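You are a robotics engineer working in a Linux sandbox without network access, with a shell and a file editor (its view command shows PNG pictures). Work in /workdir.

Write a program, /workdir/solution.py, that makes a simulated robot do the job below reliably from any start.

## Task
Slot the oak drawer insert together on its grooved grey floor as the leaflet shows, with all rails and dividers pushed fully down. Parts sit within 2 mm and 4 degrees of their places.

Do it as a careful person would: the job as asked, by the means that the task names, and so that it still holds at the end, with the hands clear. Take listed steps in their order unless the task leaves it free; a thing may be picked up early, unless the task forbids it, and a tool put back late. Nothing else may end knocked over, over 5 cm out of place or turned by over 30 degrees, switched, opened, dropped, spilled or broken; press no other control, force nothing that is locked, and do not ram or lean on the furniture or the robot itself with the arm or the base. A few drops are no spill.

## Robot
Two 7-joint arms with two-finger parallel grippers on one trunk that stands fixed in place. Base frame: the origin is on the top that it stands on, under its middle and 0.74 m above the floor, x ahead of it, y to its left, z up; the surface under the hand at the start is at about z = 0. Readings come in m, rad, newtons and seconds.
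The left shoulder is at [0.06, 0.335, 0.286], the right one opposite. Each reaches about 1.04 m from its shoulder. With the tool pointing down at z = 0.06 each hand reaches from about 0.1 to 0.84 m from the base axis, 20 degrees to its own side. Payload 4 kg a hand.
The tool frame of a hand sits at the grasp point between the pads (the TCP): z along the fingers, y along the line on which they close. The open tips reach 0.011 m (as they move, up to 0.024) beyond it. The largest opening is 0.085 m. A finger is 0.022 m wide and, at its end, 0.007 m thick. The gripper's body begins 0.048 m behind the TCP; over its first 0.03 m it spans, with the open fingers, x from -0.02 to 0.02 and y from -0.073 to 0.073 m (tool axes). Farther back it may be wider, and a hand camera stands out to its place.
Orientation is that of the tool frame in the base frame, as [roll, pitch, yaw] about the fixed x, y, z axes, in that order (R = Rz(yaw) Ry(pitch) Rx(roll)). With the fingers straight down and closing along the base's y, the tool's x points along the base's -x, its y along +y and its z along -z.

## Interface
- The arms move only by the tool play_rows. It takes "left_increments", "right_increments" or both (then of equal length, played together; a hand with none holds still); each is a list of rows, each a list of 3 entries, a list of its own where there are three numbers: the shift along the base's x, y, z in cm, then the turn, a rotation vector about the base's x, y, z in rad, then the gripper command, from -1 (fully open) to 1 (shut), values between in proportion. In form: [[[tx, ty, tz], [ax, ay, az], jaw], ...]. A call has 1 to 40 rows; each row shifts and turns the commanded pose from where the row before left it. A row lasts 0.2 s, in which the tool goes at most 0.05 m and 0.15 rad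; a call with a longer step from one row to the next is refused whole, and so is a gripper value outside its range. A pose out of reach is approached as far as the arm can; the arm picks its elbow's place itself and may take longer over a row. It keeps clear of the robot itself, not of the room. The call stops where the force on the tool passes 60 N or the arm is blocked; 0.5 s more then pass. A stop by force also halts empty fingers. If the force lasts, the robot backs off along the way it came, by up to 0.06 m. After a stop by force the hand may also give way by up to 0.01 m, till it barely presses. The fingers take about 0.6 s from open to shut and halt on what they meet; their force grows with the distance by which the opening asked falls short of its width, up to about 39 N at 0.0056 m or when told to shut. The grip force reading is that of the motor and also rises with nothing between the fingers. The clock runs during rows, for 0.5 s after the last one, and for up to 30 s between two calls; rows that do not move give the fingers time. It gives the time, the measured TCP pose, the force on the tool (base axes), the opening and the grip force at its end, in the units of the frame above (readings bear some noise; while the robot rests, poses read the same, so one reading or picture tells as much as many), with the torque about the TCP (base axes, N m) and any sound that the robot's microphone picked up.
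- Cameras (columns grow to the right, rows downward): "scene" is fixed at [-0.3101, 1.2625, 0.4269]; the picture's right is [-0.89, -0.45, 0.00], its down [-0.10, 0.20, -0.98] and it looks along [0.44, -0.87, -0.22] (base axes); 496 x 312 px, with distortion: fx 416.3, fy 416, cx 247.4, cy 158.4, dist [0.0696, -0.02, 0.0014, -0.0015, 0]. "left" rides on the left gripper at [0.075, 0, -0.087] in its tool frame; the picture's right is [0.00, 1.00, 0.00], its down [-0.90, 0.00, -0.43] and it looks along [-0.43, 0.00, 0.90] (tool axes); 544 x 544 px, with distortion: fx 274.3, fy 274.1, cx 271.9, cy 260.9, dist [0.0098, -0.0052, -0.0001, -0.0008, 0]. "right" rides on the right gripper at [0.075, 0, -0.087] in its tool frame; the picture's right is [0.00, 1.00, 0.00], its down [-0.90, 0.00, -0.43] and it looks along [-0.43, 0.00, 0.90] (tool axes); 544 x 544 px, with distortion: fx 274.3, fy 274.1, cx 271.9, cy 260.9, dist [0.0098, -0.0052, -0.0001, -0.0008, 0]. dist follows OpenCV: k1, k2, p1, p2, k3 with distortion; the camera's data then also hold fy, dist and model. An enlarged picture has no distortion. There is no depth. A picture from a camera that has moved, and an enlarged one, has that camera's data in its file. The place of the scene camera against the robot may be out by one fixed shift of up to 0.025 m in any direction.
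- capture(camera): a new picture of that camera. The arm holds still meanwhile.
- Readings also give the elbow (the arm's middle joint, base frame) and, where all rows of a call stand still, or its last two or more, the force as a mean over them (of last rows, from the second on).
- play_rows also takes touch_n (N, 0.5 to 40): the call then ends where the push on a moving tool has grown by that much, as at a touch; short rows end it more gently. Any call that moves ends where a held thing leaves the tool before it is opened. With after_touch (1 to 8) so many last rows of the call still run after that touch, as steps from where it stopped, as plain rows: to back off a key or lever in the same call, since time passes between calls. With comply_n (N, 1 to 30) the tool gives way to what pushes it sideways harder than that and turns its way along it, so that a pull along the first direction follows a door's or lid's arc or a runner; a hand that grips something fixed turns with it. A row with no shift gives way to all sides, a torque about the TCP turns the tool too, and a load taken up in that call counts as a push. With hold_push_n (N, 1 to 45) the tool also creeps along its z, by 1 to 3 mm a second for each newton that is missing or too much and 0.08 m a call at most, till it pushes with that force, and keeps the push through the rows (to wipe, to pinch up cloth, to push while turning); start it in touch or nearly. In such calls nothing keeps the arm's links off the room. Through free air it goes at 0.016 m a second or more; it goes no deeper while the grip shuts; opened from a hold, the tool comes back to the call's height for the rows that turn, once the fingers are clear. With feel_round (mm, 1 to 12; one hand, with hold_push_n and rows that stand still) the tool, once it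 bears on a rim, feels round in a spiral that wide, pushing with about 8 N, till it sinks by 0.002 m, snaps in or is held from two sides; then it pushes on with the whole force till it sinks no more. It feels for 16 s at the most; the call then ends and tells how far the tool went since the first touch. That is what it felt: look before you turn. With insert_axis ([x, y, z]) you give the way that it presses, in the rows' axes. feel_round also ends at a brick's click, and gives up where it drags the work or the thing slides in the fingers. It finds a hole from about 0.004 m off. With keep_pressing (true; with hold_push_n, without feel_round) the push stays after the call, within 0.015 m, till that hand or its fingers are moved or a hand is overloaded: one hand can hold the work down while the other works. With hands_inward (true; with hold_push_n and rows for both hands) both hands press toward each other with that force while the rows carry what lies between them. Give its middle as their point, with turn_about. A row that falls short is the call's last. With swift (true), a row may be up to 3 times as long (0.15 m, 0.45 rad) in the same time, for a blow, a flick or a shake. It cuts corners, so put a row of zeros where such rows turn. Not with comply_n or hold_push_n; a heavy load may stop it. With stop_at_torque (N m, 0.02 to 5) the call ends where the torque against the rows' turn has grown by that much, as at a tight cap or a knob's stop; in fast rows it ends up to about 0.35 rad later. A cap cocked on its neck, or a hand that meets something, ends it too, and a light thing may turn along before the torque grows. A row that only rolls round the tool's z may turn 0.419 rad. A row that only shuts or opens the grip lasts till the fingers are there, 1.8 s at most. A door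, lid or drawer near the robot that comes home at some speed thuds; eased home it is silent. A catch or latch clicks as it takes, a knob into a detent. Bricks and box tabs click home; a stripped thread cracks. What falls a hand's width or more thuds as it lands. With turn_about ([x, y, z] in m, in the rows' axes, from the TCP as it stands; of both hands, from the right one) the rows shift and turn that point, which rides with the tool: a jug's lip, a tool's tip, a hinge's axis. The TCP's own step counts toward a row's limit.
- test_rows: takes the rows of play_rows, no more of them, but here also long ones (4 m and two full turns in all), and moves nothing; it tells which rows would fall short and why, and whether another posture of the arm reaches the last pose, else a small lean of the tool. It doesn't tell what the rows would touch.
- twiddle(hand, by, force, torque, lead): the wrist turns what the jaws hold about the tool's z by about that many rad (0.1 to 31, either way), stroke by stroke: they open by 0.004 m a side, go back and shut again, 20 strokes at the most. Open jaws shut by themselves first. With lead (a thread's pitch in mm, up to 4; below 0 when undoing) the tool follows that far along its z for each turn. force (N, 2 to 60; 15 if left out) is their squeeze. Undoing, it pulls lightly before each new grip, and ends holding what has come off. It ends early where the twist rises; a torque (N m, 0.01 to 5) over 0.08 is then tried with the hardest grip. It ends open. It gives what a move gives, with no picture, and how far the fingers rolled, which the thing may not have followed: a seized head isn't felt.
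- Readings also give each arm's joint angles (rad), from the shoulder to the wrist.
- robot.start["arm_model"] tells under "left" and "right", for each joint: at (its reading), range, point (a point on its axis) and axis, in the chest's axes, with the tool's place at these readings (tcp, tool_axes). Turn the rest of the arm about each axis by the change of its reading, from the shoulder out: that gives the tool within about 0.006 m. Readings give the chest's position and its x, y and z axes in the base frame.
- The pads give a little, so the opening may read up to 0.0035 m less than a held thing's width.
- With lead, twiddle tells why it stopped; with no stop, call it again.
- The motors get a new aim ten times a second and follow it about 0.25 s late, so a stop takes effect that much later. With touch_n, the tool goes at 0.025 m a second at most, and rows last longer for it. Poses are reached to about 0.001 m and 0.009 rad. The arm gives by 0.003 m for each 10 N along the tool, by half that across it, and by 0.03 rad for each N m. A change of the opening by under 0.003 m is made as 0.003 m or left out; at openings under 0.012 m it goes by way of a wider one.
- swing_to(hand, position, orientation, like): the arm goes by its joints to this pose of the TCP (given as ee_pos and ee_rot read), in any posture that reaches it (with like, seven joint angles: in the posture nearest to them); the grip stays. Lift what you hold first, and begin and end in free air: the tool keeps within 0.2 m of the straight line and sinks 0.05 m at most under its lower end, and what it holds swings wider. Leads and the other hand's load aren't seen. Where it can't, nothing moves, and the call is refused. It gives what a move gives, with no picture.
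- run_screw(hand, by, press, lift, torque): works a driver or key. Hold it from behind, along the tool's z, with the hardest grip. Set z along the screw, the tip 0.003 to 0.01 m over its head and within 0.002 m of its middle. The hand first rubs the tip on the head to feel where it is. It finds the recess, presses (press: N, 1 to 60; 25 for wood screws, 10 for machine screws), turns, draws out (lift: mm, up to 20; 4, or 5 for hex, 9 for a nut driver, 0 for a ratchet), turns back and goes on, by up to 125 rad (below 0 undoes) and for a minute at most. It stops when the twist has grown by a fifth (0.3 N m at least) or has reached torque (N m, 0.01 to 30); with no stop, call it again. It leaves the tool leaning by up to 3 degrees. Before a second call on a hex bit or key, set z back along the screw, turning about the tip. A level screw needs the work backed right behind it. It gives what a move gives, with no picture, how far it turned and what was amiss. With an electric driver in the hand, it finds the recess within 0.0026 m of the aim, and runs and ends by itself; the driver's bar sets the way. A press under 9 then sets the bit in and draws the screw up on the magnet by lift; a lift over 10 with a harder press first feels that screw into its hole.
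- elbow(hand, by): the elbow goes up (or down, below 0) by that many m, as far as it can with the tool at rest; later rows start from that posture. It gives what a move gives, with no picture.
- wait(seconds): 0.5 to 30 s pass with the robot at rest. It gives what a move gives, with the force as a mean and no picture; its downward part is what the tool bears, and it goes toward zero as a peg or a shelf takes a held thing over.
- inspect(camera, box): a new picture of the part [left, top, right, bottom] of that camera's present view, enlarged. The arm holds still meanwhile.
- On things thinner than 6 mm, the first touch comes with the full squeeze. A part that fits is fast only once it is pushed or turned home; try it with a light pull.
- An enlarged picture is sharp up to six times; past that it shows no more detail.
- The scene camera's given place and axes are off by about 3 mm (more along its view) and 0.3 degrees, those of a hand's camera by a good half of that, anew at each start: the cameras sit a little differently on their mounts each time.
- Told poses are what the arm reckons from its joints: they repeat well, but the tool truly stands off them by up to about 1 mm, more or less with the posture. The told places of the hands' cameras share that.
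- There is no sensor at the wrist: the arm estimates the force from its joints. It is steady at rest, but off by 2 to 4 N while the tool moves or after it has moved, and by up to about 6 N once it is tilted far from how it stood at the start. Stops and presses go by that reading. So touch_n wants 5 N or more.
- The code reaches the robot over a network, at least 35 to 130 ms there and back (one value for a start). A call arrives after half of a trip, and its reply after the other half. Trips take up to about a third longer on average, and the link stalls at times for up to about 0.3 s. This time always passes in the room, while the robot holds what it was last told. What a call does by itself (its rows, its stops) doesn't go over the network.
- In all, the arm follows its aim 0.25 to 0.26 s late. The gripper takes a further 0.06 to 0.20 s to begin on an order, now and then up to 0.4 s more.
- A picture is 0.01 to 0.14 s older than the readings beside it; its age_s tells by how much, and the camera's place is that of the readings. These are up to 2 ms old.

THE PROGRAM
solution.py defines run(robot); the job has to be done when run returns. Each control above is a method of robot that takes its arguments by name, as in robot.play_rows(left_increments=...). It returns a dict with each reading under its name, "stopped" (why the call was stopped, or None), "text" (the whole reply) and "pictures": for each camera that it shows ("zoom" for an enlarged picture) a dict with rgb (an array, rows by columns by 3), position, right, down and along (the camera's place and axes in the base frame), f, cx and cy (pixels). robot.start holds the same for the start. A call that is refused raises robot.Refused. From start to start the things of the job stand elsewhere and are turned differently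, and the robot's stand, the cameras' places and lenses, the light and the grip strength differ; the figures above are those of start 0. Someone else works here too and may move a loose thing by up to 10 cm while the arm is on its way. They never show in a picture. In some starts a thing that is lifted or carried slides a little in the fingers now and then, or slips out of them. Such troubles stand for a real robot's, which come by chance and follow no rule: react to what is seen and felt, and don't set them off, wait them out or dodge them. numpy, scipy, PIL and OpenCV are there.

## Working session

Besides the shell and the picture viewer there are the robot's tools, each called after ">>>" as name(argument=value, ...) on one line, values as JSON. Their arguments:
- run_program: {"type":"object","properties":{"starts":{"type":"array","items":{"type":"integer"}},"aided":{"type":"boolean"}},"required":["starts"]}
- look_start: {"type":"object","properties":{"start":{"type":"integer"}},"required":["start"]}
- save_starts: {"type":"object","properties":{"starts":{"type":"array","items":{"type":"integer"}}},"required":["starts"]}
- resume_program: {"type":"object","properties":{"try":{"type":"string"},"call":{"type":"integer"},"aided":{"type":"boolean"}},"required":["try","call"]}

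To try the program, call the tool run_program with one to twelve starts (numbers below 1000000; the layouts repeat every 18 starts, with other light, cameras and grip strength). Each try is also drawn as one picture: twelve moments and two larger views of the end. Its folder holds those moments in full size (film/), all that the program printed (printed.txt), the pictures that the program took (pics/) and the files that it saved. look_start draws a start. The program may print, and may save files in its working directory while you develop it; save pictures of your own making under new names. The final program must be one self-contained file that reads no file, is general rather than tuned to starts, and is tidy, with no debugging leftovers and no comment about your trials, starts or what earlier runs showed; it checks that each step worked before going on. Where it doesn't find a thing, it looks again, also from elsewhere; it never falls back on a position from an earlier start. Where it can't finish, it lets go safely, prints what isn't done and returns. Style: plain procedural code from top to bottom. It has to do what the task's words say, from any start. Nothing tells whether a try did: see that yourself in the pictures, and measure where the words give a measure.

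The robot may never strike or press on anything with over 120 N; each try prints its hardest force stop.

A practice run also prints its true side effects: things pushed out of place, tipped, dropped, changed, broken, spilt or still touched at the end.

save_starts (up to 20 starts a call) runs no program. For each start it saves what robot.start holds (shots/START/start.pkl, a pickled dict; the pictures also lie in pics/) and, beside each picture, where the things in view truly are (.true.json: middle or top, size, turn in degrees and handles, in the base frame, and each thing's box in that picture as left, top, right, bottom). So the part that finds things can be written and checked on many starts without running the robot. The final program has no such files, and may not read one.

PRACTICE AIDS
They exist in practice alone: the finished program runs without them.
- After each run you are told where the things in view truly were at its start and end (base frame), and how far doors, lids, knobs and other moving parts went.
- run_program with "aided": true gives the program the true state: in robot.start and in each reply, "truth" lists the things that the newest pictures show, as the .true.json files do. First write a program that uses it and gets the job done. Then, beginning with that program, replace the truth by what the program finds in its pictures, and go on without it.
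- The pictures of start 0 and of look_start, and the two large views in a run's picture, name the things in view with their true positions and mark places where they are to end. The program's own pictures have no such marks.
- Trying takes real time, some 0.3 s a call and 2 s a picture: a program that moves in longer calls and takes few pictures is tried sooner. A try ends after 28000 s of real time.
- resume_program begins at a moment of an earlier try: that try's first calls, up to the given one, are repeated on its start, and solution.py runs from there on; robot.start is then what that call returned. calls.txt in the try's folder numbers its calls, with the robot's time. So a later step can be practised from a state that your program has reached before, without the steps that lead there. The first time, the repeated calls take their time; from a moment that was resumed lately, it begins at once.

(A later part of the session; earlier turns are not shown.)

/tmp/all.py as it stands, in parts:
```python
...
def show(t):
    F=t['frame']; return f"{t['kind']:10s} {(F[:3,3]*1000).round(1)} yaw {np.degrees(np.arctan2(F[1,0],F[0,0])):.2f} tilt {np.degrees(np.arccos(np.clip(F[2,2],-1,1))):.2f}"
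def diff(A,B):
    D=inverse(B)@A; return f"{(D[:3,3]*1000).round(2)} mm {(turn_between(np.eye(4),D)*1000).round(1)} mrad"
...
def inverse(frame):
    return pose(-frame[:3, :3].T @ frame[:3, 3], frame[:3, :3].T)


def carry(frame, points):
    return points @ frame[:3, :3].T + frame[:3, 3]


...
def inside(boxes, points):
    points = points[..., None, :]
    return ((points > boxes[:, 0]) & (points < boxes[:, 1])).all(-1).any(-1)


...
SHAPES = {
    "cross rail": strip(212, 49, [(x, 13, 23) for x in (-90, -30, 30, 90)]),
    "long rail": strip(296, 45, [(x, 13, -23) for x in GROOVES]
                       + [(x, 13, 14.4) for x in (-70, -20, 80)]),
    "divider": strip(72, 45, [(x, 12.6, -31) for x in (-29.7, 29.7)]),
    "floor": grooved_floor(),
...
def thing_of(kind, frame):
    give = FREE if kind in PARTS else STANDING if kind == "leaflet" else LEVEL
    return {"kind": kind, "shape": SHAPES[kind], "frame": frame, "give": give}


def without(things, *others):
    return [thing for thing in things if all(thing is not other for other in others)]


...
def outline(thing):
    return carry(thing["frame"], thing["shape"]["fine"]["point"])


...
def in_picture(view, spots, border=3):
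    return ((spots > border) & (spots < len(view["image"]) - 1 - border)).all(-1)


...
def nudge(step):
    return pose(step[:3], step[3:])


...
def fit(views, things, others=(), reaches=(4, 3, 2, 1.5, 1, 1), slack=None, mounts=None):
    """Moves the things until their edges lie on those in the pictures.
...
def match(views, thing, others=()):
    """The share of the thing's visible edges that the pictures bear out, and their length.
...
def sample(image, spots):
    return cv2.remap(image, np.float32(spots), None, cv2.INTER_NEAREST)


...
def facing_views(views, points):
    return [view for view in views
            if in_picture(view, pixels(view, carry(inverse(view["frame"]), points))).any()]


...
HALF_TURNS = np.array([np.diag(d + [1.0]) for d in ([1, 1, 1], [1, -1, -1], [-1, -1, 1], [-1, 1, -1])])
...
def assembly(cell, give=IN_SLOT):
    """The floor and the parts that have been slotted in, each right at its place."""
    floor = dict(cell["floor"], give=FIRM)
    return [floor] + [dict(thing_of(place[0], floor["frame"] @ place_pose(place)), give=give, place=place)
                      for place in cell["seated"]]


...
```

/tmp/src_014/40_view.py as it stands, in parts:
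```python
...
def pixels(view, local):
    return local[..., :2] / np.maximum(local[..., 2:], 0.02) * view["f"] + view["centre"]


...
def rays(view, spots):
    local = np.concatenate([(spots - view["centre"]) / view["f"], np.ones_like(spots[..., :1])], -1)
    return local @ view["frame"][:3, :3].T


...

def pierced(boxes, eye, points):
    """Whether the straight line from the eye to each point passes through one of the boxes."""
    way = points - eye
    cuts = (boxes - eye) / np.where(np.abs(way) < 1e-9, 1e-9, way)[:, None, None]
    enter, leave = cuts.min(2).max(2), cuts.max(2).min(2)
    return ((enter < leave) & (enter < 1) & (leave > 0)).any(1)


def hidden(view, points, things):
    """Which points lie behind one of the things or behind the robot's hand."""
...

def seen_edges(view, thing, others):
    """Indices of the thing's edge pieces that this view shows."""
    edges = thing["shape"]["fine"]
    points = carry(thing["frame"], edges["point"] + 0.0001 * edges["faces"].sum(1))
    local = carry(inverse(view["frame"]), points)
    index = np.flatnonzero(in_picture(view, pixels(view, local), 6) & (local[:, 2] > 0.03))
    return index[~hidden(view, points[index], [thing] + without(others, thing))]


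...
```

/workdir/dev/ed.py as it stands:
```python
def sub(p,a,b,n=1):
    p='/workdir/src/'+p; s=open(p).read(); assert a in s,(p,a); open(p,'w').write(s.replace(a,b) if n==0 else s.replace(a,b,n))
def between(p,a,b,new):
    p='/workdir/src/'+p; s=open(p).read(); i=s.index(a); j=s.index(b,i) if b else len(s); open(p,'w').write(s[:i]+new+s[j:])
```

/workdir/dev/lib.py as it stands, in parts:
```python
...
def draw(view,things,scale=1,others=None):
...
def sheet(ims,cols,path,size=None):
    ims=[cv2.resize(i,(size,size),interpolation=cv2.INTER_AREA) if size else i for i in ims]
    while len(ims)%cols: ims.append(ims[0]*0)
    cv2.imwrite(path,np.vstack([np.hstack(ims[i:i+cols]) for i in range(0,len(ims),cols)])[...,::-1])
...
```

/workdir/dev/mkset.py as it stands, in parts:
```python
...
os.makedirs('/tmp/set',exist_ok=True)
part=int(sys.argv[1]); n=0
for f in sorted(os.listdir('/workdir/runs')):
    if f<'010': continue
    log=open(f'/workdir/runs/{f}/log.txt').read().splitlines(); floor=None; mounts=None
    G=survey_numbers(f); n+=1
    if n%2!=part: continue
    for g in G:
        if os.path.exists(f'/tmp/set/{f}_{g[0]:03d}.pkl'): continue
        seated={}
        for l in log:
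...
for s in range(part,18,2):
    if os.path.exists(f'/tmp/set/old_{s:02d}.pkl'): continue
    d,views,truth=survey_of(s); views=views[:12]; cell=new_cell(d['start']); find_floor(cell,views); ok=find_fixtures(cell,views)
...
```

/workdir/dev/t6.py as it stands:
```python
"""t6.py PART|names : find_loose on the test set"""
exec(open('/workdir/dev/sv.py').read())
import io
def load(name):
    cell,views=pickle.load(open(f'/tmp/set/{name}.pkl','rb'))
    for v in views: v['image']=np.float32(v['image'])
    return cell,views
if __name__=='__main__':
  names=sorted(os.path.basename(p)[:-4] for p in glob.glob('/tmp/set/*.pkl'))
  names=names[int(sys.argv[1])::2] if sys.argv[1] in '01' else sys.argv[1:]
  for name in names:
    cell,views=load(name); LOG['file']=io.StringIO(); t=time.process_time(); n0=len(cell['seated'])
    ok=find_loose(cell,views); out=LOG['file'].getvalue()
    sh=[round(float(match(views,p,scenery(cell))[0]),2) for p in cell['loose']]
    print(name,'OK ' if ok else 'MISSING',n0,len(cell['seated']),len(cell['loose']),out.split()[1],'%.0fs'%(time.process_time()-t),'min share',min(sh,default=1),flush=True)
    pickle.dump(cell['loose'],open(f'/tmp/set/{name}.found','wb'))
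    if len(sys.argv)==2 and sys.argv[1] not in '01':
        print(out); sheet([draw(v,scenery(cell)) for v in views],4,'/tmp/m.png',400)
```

```bash
cd /workdir && (nohup python3 dev/mkset.py 0 > /tmp/mk0.txt 2>&1 &) ; (nohup python3 dev/mkset.py 1 > /tmp/mk1.txt 2>&1 &) ; cat > /tmp/v1.py <<'E'
exec(open('/workdir/dev/t6.py').read().split("if __name__")[0])
cell,views=load(sys.argv[1])
ims=[]
for v in views:
    im=np.log(v['image']+25); d=im[...,0]-im[...,1]-0.78*(im[...,1]-im[...,2]); d=cv2.GaussianBlur(d,(0,0),1.0); d-=np.median(d)
    ims.append((draw(v,[]),cv2.cvtColor(np.uint8(np.clip(d*1500+60,0,255)),cv2.COLOR_GRAY2RGB)))
idx=[int(a) for a in sys.argv[2:]]
sheet([ims[i][k] for k in (0,1) for i in idx],len(idx),'/tmp/m.png',400)
E
python3 /tmp/v1.py 014_start42_389 0 2 6 8
```

```text
(no output)
```

View /tmp/m.png

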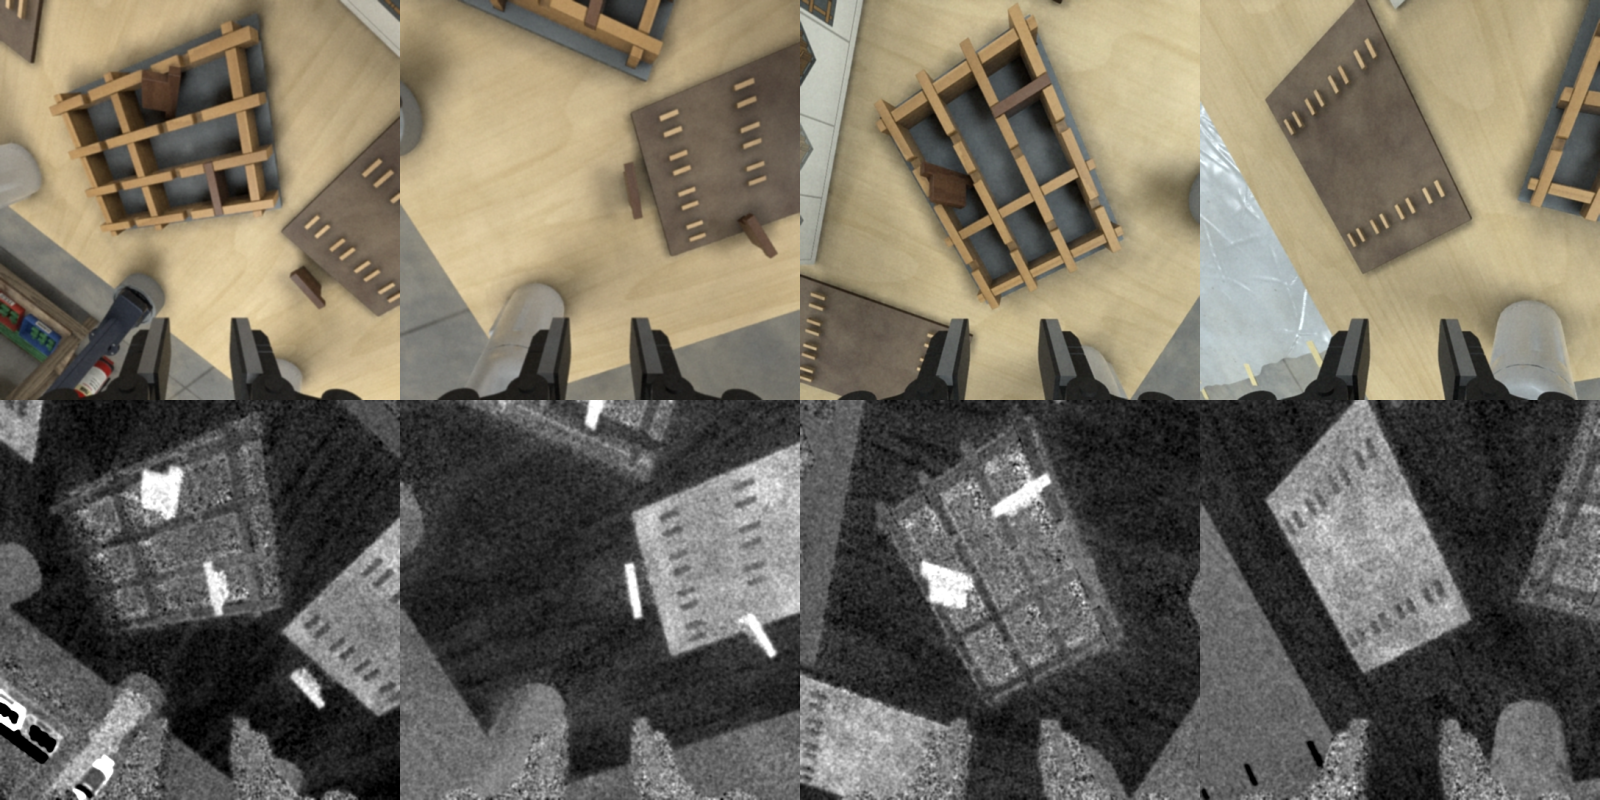

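```bash
cd /workdir && cat dev/ed.py && python3 - <<'E'
exec(open('/workdir/dev/ed.py').read())
between('src/40_view.py','def pierced(','def seen_edges(','''def entry(boxes, eye, points):
    """The share of the way from the eye to each point at which it enters a box; 1 if it does not."""
    way = points - eye
    cuts = (boxes - eye) / np.where(np.abs(way) < 1e-9, 1e-9, way)[:, None, None]
    enter, leave = cuts.min(2).max(2), cuts.max(2).min(2)
    return np.where((enter < leave) & (leave > 0), enter, 1).min(1, initial=1)


def free_sight(view, points, things):
    """The share of the way to each point that neither the things nor the robot's hands cut off."""
    out = np.ones(len(points))
    for thing in things + view["blocks"]:
        back, shape = inverse(thing["frame"]), thing["shape"]
        eye, local = carry(back, view["frame"][:3, 3]), carry(back, points)
        near = np.flatnonzero(entry(shape["bounds"][None], eye, local) < out)
        if len(near):
            out[near] = np.minimum(out[near], entry(shape["boxes"], eye, local[near]))
    return out


''')
sub('src/40_view.py','index[~hidden(view, points[index], [thing] + without(others, thing))]','index[free_sight(view, points[index], [thing] + without(others, thing)) == 1]')
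E
grep -n "hidden(\|pierced(\|entry" src/*.py dev/*.py | grep -v "^dev/t[0-5]" | head -20; sed -n 28,66p src/40_view.py
```

```text
def sub(p,a,b,n=1):
    p='/workdir/src/'+p; s=open(p).read(); assert a in s,(p,a); open(p,'w').write(s.replace(a,b) if n==0 else s.replace(a,b,n))
def between(p,a,b,new):
    p='/workdir/src/'+p; s=open(p).read(); i=s.index(a); j=s.index(b,i) if b else len(s); open(p,'w').write(s[:i]+new+s[j:])
src/40_view.py:38:def pierced(boxes, eye, points):
src/40_view.py:46:def hidden(view, points, things):
src/40_view.py:52:        near = np.flatnonzero(~out & pierced(shape["bounds"][None], eye, local))
src/40_view.py:54:            out[near] = pierced(shape["boxes"], eye, local[near])
src/40_view.py:64:    return index[~hidden(view, points[index], [thing] + without(others, thing))]
src/50_find.py:90:    for _, length, frame in sorted(ranked, key=lambda entry: -entry[0]):
src/50_find.py:142:    return [entry[1:] for entry in sorted(found, key=lambda entry: -entry[0])]
src/60_move.py:132:        ways = [entry for entry in ways if entry[2][-1] in unreached]
src/70_plan.py:26:    for style, entry, way, closing, width, lever in sites:
src/70_plan.py:29:            tips = pose(entry + way * (depth - 0.011 * abs(np.sin(lean))), axes) @ pose(turn=lean * Y)
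def rays(view, spots):
    local = np.concatenate([(spots - view["centre"]) / view["f"], np.ones_like(spots[..., :1])], -1)
    return local @ view["frame"][:3, :3].T


def on_level(view, spots, height):
    ray, eye = rays(view, spots), view["frame"][:3, 3]
    return eye + ray * ((height - eye[2]) / np.minimum(ray[..., 2], -0.05))[..., None]


def pierced(boxes, eye, points):
    """Whether the straight line from the eye to each point passes through one of the boxes."""
    way = points - eye
    cuts = (boxes - eye) / np.where(np.abs(way) < 1e-9, 1e-9, way)[:, None, None]
    enter, leave = cuts.min(2).max(2), cuts.max(2).min(2)
    return ((enter < leave) & (enter < 1) & (leave > 0)).any(1)


def hidden(view, points, things):
    """Which points lie behind one of the things or behind the robot's hand."""
    out = np.zeros(len(points), bool)
    for thing in things + view["blocks"]:
        back, shape = inverse(thing["frame"]), thing["shape"]
        eye, local = carry(back, view["frame"][:3, 3]), carry(back, points)
        near = np.flatnonzero(~out & pierced(shape["bounds"][None], eye, local))
        if len(near):
            out[near] = pierced(shape["boxes"], eye, local[near])
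    return out


def seen_edges(view, thing, others):
    """Indices of the thing's edge pieces that this view shows."""
    edges = thing["shape"]["fine"]
    points = carry(thing["frame"], edges["point"] + 0.0001 * edges["faces"].sum(1))
    local = carry(inverse(view["frame"]), points)
    index = np.flatnonzero(in_picture(view, pixels(view, local), 6) & (local[:, 2] > 0.03))
    return index[~hidden(view, points[index], [thing] + without(others, thing))]

Traceback (most recent call last):
  File "<stdin>", line 2, in <module>
  File "<string>", line 4, in between
FileNotFoundError: [Errno 2] No such file or directory: '/workdir/src/src/40_view.py'
```

```bash
cd /workdir && python3 - <<'E'
exec(open('/workdir/dev/ed.py').read())
between('40_view.py','def pierced(','def seen_edges(','''def first_hit(boxes, eye, points):
    """The share of the way from the eye to each point at which it enters a box, or else 1."""
    way = points - eye
    cuts = (boxes - eye) / np.where(np.abs(way) < 1e-9, 1e-9, way)[:, None, None]
    enter, leave = cuts.min(2).max(2), cuts.max(2).min(2)
    return np.where((enter < leave) & (leave > 0), enter, 1).min(1, initial=1)


def free_sight(view, points, things):
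    """The share of the way to each point that neither the things nor the robot's hands cut off."""
    out = np.ones(len(points))
    for thing in things + view["blocks"]:
        back, shape = inverse(thing["frame"]), thing["shape"]
        eye, local = carry(back, view["frame"][:3, 3]), carry(back, points)
        near = np.flatnonzero(first_hit(shape["bounds"][None], eye, local) < out)
        out[near] = np.minimum(out[near], first_hit(shape["boxes"], eye, local[near]))
    return out


''')
sub('40_view.py','index[~hidden(view, points[index], [thing] + without(others, thing))]','index[free_sight(view, points[index], [thing] + without(others, thing)) == 1]')
open('/workdir/src/52_tint.py','w').write('''

# ---------------------------------------------------------------- finding a fallen divider

def tint(view):
    """How far each pixel's colour leans toward that of the dividers' dark wood."""
    lean = cv2.GaussianBlur(np.log(view["image"] + 25) @ np.float32([1, -1.78, 0.78]), (0, 0), 1)
    return lean - np.median(lean)


def skin_of(shape, step=0.006):
    """Points all over a solid's faces, with their normals."""
    grid = np.stack(np.meshgrid(*[np.linspace(step / 2 - half, half - step / 2, round(2 * half / step))
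                                  for half in shape["half"]]), -1).reshape(-1, 1, 3)
    normals = np.vstack([np.eye(3), -np.eye(3)])
    point, normal = np.nonzero(inside(shape["boxes"], grid) & ~inside(shape["boxes"], grid + step * normals))
    return np.float32(grid[point, 0] + normals[normal] * step / 2), np.float32(normals[normal])


def dark_wood(view, known):
    """At half size: where a picture has dark wood that no known thing explains (1) or has none
    (-1), and how far off the known things are."""
    spots = np.mgrid[:len(view["image"]):2, :len(view["image"]):2].T.reshape(-1, 2)
    points, size = view["frame"][:3, 3] + rays(view, spots), (len(view["image"]) // 2, -1)
    depth = free_sight(view, points, known).reshape(size)
    dark = free_sight(view, points, [t for t in known if t["kind"] in ("divider", "cross rack", "long rack")])
    explained = cv2.dilate(np.uint8((dark.reshape(size) == depth) & (depth < 1)), np.ones((3, 3)))
    evidence = np.clip((tint(view)[::2, ::2] - 0.06) / 0.03, -1, 1)
    return np.float32(np.where(explained, np.minimum(evidence, 0), evidence)), np.float32(depth)


def wood_cover(views, layers, frames):
    """For many poses of a divider, the area of dark wood that it shows, less that of other colours."""
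    points, normals = skin_of(SHAPES["divider"])
    total = np.zeros(len(frames))
    for view, (evidence, depth) in zip(views, layers):
        relative = np.float32(inverse(view["frame"]) @ frames)
        turn = relative[:, :3, :3].transpose(0, 2, 1)
        local = points @ turn + relative[:, None, :3, 3]
        spots, far = pixels(view, local) / 2, local[..., 2]
        area = np.maximum(-((normals @ turn) * local).sum(-1), 0) / far * (0.4 / far) ** 2
        total += (sample(evidence, spots) * (far < sample(depth, spots) + 0.002) * area).sum(1)
    return total


def fallen_divider(views, floor, known):
    """Likely poses of a divider on or in the insert, bred from random ones by their colour."""
    views = facing_views(views, floor["frame"][None, :3, 3])
    layers, chance = [dark_wood(view, known) for view in views], np.random.default_rng(0)
    frames = np.tile(floor["frame"], (3000, 1, 1))
    frames[:, :3, 3] = carry(floor["frame"], chance.uniform([-0.17, -0.13, 0.01], [0.17, 0.13, 0.07], (3000, 3)))
    frames[:, :3, :3] = Rotation.random(3000, chance).as_matrix()
    for spread in np.geomspace(1, 0.06, 24):
        scores = wood_cover(views, layers, frames)
        order = np.argsort(-scores)
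        best = frames[order[:40]]
        steps = np.tile(np.eye(4), (400, 1, 1))
        steps[:, :3, 3] = chance.normal(0, 0.008 * spread, (400, 3))
        steps[:, :3, :3] = Rotation.from_rotvec(chance.normal(0, 0.5 * spread, (400, 3))).as_matrix()
        frames = np.concatenate([best, np.tile(best, (10, 1, 1)) @ steps])
    return best, scores[order[0]], views, layers
''')
E
cat > /tmp/v2.py <<'E'
exec(open('/workdir/dev/t6.py').read().split("if __name__")[0])
ims=[]
for name in sys.argv[1:]:
    cell,views=load(name); known=assembly(cell)+cell['fixed']; t=time.process_time()
    best,sc,vs,layers=fallen_divider(views,cell['floor'],known)
    th=thing_of('divider',best[0]); print(name,len(vs),'score',round(sc,1),'%.1fs'%(time.process_time()-t),show(th),np.round(match(views,th,known),2))
    t2=dict(th); fit(views,[t2],known,(3,2,1.5,1)); print('  fit',diff(t2['frame'],th['frame']),np.round(match(views,t2,known),2),wood_cover(vs,layers,t2['frame'][None]))
    row=[]
    for v,(ev,dp) in list(zip(vs,layers))[:3]:
        c=pixels(v,carry(inverse(v['frame']),th['frame'][:3,3])); x,y=np.clip(np.int32(c)-60,0,424)
        row.append(draw(v,[th],2,known+[th])[2*y:2*y+240,2*x:2*x+240]); row.append(cv2.cvtColor(cv2.resize(np.uint8(ev*127+127),None,fx=4,fy=4,interpolation=cv2.INTER_NEAREST)[2*y:2*y+240,2*x:2*x+240],cv2.COLOR_GRAY2RGB))
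    ims+=row+[row[0]*0]*(6-len(row))
sheet(ims,6,'/tmp/m.png')
E
cat /tmp/mk0.txt /tmp/mk1.txt | tr '\n' ';'; python3 /tmp/v2.py 014_start42_389 014_start36_445 014_start44_417 014_start45_577
```

```text
014_start42_389 7 score 286.2 15.3s divider    [352.6 128.7  48.4] yaw -173.30 tilt 114.77 [0.6  1.37]
  fit [-0.08  1.45  0.19] mm [-3.5 -7.3 92.8] mrad [0.76 1.32] [272.643]
014_start36_445 6 score 182.8 12.8s divider    [335.3  80.   41.4] yaw 39.57 tilt 72.54 [0.69 1.36]
  fit [ 0.58  0.63 -0.44] mm [56.4 15.7 20.4] mrad [0.78 1.33] [178.116]
014_start44_417 7 score 177.6 15.7s divider    [325.5  88.3  36.6] yaw 31.93 tilt 96.87 [0.36 1.35]
  fit [-1.4   1.29  1.7 ] mm [ 33.7 -23.9  67.3] mrad [0.44 1.29] [170.932]Traceback (most recent call last):
  File "/tmp/v2.py", line 4, in <module>
    cell,views=load(name); known=assembly(cell)+cell['fixed']; t=time.process_time()
               ~~~~^^^^^^
  File "<string>", line 5, in load
FileNotFoundError: [Errno 2] No such file or directory: '/tmp/set/014_start45_577.pkl'
```

```bash
cd /workdir && ls /tmp/set | grep "014_start4[457]" | tr '\n' ' '; cat /tmp/mk0.txt /tmp/mk1.txt | tr '\n' ';'; sed -i 's/for v,(ev,dp) in list(zip(vs,layers))\[:3\]:/for v,(ev,dp) in sorted(zip(vs,layers),key=lambda p:-wood_cover([p[0]],[p[1]],best[:1])[0])[:3]:/' /tmp/v2.py; python3 /tmp/v2.py 014_start42_389 014_start36_445 014_start44_417
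```

```text
014_start44_005.pkl 014_start44_271.pkl 014_start44_417.pkl 014_start45_005.pkl 014_start45_225.pkl 014_start47_005.pkl 014_start45 360 EXC 'NoneType' object is not subscriptable;014_start45 387 EXC 'NoneType' object is not subscriptable;014_start45 578 EXC 'NoneType' object is not subscriptable;014_start45 604 EXC 'NoneType' object is not subscriptable;014_start45 648 EXC 'NoneType' object is not subscriptable;014_start45 674 EXC 'NoneType' object is not subscriptable;014_start45 706 EXC 'NoneType' object is not subscriptable;014_start45 750 EXC 'NoneType' object is not subscriptable;014_start45 776 EXC 'NoneType' object is not subscriptable;014_start47 5 0 True;014_start42_389 7 score 286.2 14.1s divider    [352.6 128.7  48.4] yaw -173.30 tilt 114.77 [0.6  1.37]
  fit [-0.08  1.45  0.19] mm [-3.5 -7.3 92.8] mrad [0.76 1.32] [272.643]
014_start36_445 6 score 182.8 12.3s divider    [335.3  80.   41.4] yaw 39.57 tilt 72.54 [0.69 1.36]
  fit [ 0.58  0.63 -0.44] mm [56.4 15.7 20.4] mrad [0.78 1.33] [178.116]
014_start44_417 7 score 177.6 15.0s divider    [325.5  88.3  36.6] yaw 31.93 tilt 96.87 [0.36 1.35]
  fit [-1.4   1.29  1.7 ] mm [ 33.7 -23.9  67.3] mrad [0.44 1.29] [170.932]
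```

View /tmp/m.png

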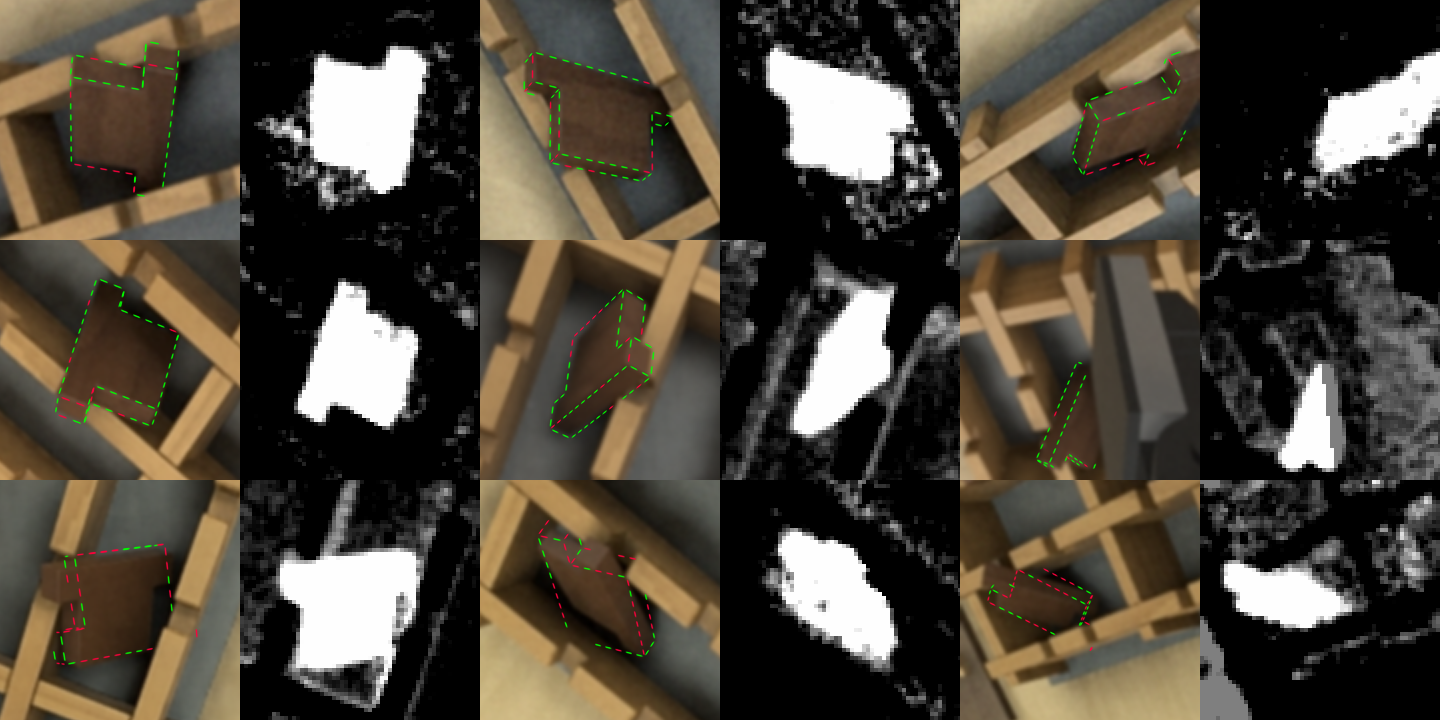

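```bash
cd /workdir && pkill -f mkset.py; python3 - <<'E'
s=open('/workdir/dev/mkset.py').read()
s=s.replace("part=int(sys.argv[1]); n=0","only=sys.argv[1:] if len(sys.argv[1])>1 else None; part=0 if only else int(sys.argv[1]); n=0")
s=s.replace("    if f<'010': continue\n","    if f<'010' or (only and f not in only): continue\n").replace("if n%2!=part: continue","if n%2!=part and not only: continue")
s=s.replace("if os.path.exists(f'/tmp/set/{f}_{g[0]:03d}.pkl'): continue","if os.path.exists(f'/tmp/set/{f}_{g[0]:03d}.pkl'):\n            c=pickle.load(open(f'/tmp/set/{f}_{g[0]:03d}.pkl','rb'))[0]; floor=c['floor']; mounts=c['mounts']; continue")
open('/workdir/dev/mkset.py','w').write(s)
exec(open('/workdir/dev/ed.py').read())
between('52_tint.py','def fallen_divider(',None,'''def fallen_divider(views, floor, known):
    """Likely poses of a divider on or in the insert, bred from random ones by their colour."""
    views = facing_views(views, floor["frame"][None, :3, 3])
    layers, chance = [dark_wood(view, known) for view in views], np.random.default_rng(SEED)
    brood = np.tile(floor["frame"], (30, 100, 1, 1))
    brood[..., :3, 3] = carry(floor["frame"], chance.uniform([-0.17, -0.13, 0.01], [0.17, 0.13, 0.07], (30, 100, 3)))
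    brood[..., :3, :3] = Rotation.random(3000, chance).as_matrix().reshape(30, 100, 3, 3)
    for count, spread in zip(np.geomspace(80, 4, 30).astype(int), np.geomspace(1, 0.06, 30)):
        scores = wood_cover(views, layers, brood.reshape(-1, 4, 4)).reshape(len(brood), -1)
        lines = np.argsort(-scores.max(0))[:count]
        best = brood[scores.argmax(0)[lines], lines]
        steps = chance.normal(0, spread, (400 // count * count, 6)) * ([0.008] * 3 + [0.5] * 3)
        brood = np.concatenate([best @ HALF_TURNS[:, None], best @ np.array([nudge(step) for step in steps]).reshape(-1, count, 4, 4)])
    return best, scores.max(), views, layers
''')
E
(timeout 500 python3 dev/mkset.py 014_start45 014_start44 > /tmp/mk0.txt 2>&1 &); cat > /tmp/v3.py <<'E'
exec(open('/workdir/dev/t6.py').read().split("if __name__")[0])
for name in sys.argv[1:]:
    cell,views=load(name); known=assembly(cell)+cell['fixed']
    for SEED in range(4):
        t=time.process_time()
        best,sc,vs,layers=fallen_divider(views,cell['floor'],known)
        th=thing_of('divider',best[0]); t2=dict(th); fit(views,[t2],known,(3,2,1.5,1))
        print(name,len(vs),wood_cover(vs,layers,best).round(),'%.1fs'%(time.process_time()-t),show(th),np.round(match(views,th,known),2),np.round(match(views,t2,known),2))
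E
python3 /tmp/v3.py 014_start42_389 014_start36_445 014_start44_417
```

```text
014_start42_389 7 [286. 285. 284. 284.] 14.7s divider    [352.5 128.8  47.8] yaw -173.67 tilt 113.82 [0.6  1.33] [0.75 1.31]
014_start42_389 7 [286. 284. 284. 284.] 14.4s divider    [352.6 129.3  47.7] yaw 6.30 tilt 111.81 [0.6  1.33] [0.76 1.32]
014_start42_389 7 [285. 284. 284. 284.] 14.3s divider    [352.3 129.1  47.5] yaw -177.94 tilt 115.85 [0.53 1.38] [0.76 1.31]
014_start42_389 7 [286. 285. 285. 284.] 15.5s divider    [352.6 128.8  47.8] yaw 7.40 tilt 112.21 [0.58 1.34] [0.75 1.31]
014_start36_445 6 [183. 183. 183. 182.] 11.3s divider    [335.2  80.   41.1] yaw 39.04 tilt 73.22 [0.65 1.36] [0.79 1.33]
014_start36_445 6 [183. 183. 182. 182.] 12.4s divider    [335.4  80.4  42.1] yaw -139.46 tilt 72.01 [0.63 1.35] [0.78 1.33]
014_start36_445 6 [183. 183. 182. 182.] 12.7s divider    [335.3  80.2  42.9] yaw 36.70 tilt 74.99 [0.58 1.4 ] [0.78 1.33]
014_start36_445 6 [183. 183. 183. 182.] 12.8s divider    [335.1  80.6  41.7] yaw -139.59 tilt 72.18 [0.64 1.36] [0.78 1.33]
014_start44_417 7 [188. 188. 187. 187.] 15.9s divider    [328.1  93.6  41.4] yaw 33.94 tilt 74.25 [0.54 1.62] [0.7  1.61]
014_start44_417 7 [187. 187. 187. 186.] 14.3s divider    [329.   93.4  43.7] yaw -148.09 tilt 73.42 [0.52 1.67] [0.59 1.62]
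014_start44_417 7 [188. 187. 187. 186.] 15.4s divider    [329.1  93.7  42.7] yaw 32.67 tilt 73.92 [0.53 1.63] [0.76 1.62]
014_start44_417 7 [187. 187. 187. 187.] 14.0s divider    [329.2  93.1  42. ] yaw -145.41 tilt 73.61 [0.57 1.61] [0.76 1.62]
```

```bash
cd /workdir && sleep 120; cat /tmp/mk0.txt | tr '\n' ';'; sed -i 's/^ims=\[\]/ims=[]; SEED=0/' /tmp/v2.py;  python3 /tmp/v2.py 014_start45_578 014_start45_604 $(ls /tmp/set | grep 014_start44 | tail -2 | sed 's/.pkl//')
```

```text
014_start44 444 8 True;014_start44 486 8 True;014_start44 559 8 True;014_start44 628 8 True;014_start44 765 8 True;014_start44 791 8 True;014_start44 910 8 True;014_start44 936 8 True;014_start44 968 8 True;014_start44 995 8 True;014_start44 1027 8 True;014_start44 1053 8 True;014_start44 1086 8 True;014_start44 1112 8 True;014_start45 360 7 True;014_start45 387 7 True;014_start45 578 10 True;014_start45 604 10 True;014_start45 648 10 True;014_start45 674 10 True;014_start45 706 10 True;014_start45 750 10 True;014_start45_578 7 score 150.0 15.1s divider    [238.3  55.3  20.2] yaw -166.24 tilt 100.31 [0.5  0.71]
  fit [ 1.08  2.69 -1.16] mm [ 80.5  39.9 -63.7] mrad [0.64 0.7 ] [144.656]
014_start45_604 10 score 404.9 21.9s divider    [238.1  58.3  20.3] yaw 12.82 tilt 81.40 [0.47 1.32]
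  fit [-1.04 -1.89  1.  ] mm [154.7   5.   43.1] mrad [0.71 1.59] [388.724]
014_start44_968 7 score 228.7 14.6s divider    [251.4  11.2   8.4] yaw 93.68 tilt 80.60 [0.61 1.83]
  fit [-0.28 -1.88 -0.6 ] mm [165.3 -54.4 119.3] mrad [0.92 1.78] [219.938]
014_start44_995 10 score 392.8 19.8s divider    [251.4  10.    7.3] yaw -89.50 tilt 89.19 [0.79 2.66]
  fit [-0.76  0.93 -0.27] mm [-23.8 -10.7 -56.1] mrad [0.93 2.61] [387.326]
```

View /tmp/m.png

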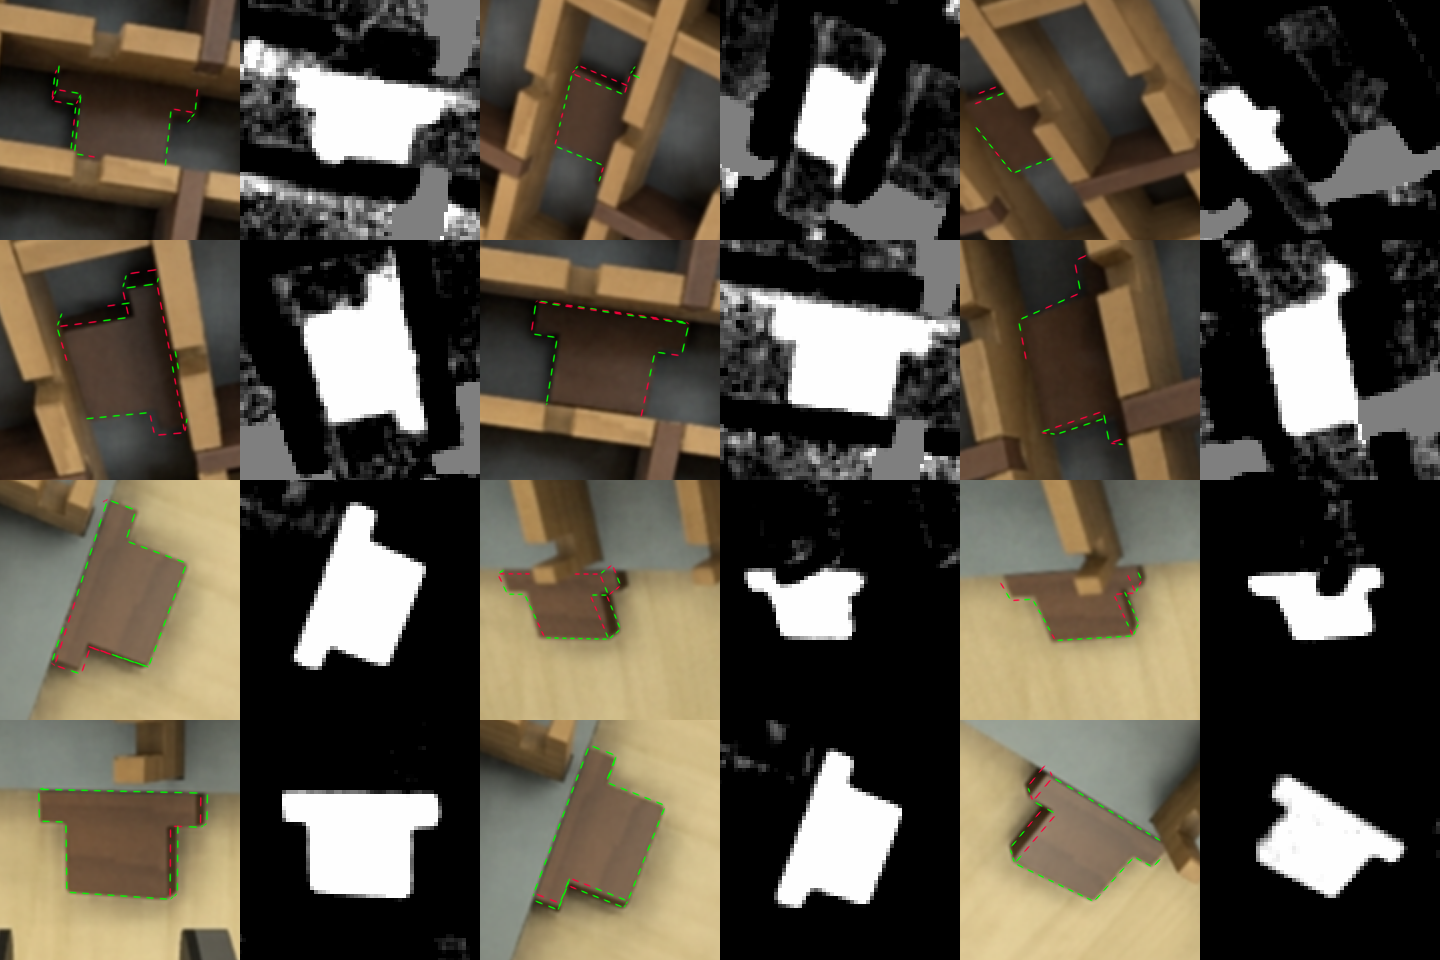

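```bash
cd /workdir && cat > /tmp/v4.py <<'E'
exec(open('/workdir/dev/t6.py').read().split("if __name__")[0])
for s in range(18):
    cell,views=load(f'old_{s:02d}')
    lf=[t for t in cell['fixed'] if t['kind']=='leaflet'][0]; o=[]
    for t in [cell['floor']]+cell['fixed'][1:3]:
        p=outline(t); o.append('%s x %.2f..%.2f y %.2f..%.2f'%(t['kind'][:5],p[:,0].min(),p[:,0].max(),p[:,1].min(),p[:,1].max()))
    # table mask in the top view
    g=np.stack(np.meshgrid(np.arange(-0.1,0.8,0.004),np.arange(-0.9,1.1,0.004),[0.0],indexing='ij'),-1)[:,:,0]
    acc=np.zeros(g.shape); n=np.zeros(g.shape[:2])+1e-6
    for v in views:
        l=carry(inverse(v['frame']),g); sp=pixels(v,l); ok=in_picture(v,sp)&(l[...,2]>0.05)&(sp[...,1]<420)
        acc+=sample(v['image'],sp)*ok[...,None]; n+=ok
    im=np.uint8(np.clip(acc/n[...,None],0,255))[::-1,::-1].copy()
    y=lf['frame'][1,3]
    for yy in (y-0.6,y+0.6,y): 
        c=int((1.1-yy)/0.004); cv2.line(im,(c,0),(c,224),(255,0,0),1)
    cv2.putText(im,str(s),(5,20),0,0.6,(255,255,0),2)
    globals().setdefault('ims',[]).append(im)
    print(s,'leaflet %.3f %.3f'%(lf['frame'][0,3],y),*o,sep=' | ')
sheet(ims,3,'/tmp/m.png')
E
python3 /tmp/v4.py
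```

```text
0 | leaflet 0.479 0.066 | floor x 0.23..0.46 y -0.08..0.22 | cross x 0.22..0.54 y -0.37..-0.16 | long  x 0.23..0.55 y 0.30..0.51
1 | leaflet 0.540 0.054 | floor x 0.11..0.48 y -0.11..0.23 | cross x 0.26..0.60 y -0.41..-0.18 | long  x 0.26..0.58 y 0.29..0.50
2 | leaflet 0.529 0.106 | floor x 0.16..0.50 y 0.03..0.30 | cross x 0.25..0.58 y -0.33..-0.11 | long  x 0.20..0.53 y 0.35..0.58
3 | leaflet 0.534 0.101 | floor x 0.27..0.50 y -0.03..0.27 | cross x 0.23..0.57 y -0.37..-0.13 | long  x 0.26..0.58 y 0.34..0.55
4 | leaflet 0.533 0.100 | floor x 0.23..0.47 y -0.04..0.27 | cross x 0.26..0.58 y -0.36..-0.15 | long  x 0.26..0.59 y 0.34..0.55
5 | leaflet 0.478 0.065 | floor x 0.15..0.42 y -0.05..0.27 | cross x 0.21..0.53 y -0.37..-0.16 | long  x 0.16..0.49 y 0.29..0.52
6 | leaflet 0.529 0.116 | floor x 0.10..0.48 y -0.09..0.28 | cross x 0.30..0.62 y -0.33..-0.11 | long  x 0.24..0.57 y 0.34..0.56
7 | leaflet 0.483 0.065 | floor x 0.21..0.44 y -0.09..0.22 | cross x 0.24..0.58 y -0.42..-0.18 | long  x 0.19..0.51 y 0.29..0.51
8 | leaflet 0.530 0.014 | floor x 0.27..0.50 y -0.14..0.17 | cross x 0.29..0.64 y -0.48..-0.22 | long  x 0.25..0.57 y 0.24..0.46
9 | leaflet 0.528 0.065 | floor x 0.10..0.45 y -0.08..0.21 | cross x 0.26..0.58 y -0.37..-0.16 | long  x 0.24..0.57 y 0.29..0.51
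10 | leaflet 0.533 0.016 | floor x 0.09..0.46 y -0.15..0.20 | cross x 0.27..0.59 y -0.42..-0.21 | long  x 0.27..0.59 y 0.24..0.45
11 | leaflet 0.478 0.065 | floor x 0.22..0.45 y -0.09..0.22 | cross x 0.20..0.54 y -0.42..-0.17 | long  x 0.23..0.56 y 0.29..0.51
12 | leaflet 0.530 0.055 | floor x 0.12..0.49 y -0.14..0.23 | cross x 0.25..0.59 y -0.44..-0.19 | long  x 0.26..0.58 y 0.29..0.50
13 | leaflet 0.461 0.064 | floor x 0.17..0.42 y -0.09..0.23 | cross x 0.24..0.56 y -0.39..-0.17 | long  x 0.21..0.53 y 0.29..0.50
14 | leaflet 0.479 0.064 | floor x 0.07..0.44 y -0.08..0.26 | cross x 0.21..0.53 y -0.37..-0.16 | long  x 0.22..0.54 y 0.29..0.50
15 | leaflet 0.478 0.115 | floor x 0.18..0.42 y 0.01..0.32 | cross x 0.21..0.53 y -0.32..-0.11 | long  x 0.21..0.54 y 0.34..0.57
16 | leaflet 0.480 0.060 | floor x 0.20..0.46 y -0.05..0.27 | cross x 0.24..0.60 y -0.44..-0.17 | long  x 0.23..0.55 y 0.30..0.51
17 | leaflet 0.483 0.065 | floor x 0.08..0.42 y -0.03..0.26 | cross x 0.22..0.55 y -0.39..-0.17 | long  x 0.21..0.53 y 0.29..0.50
```

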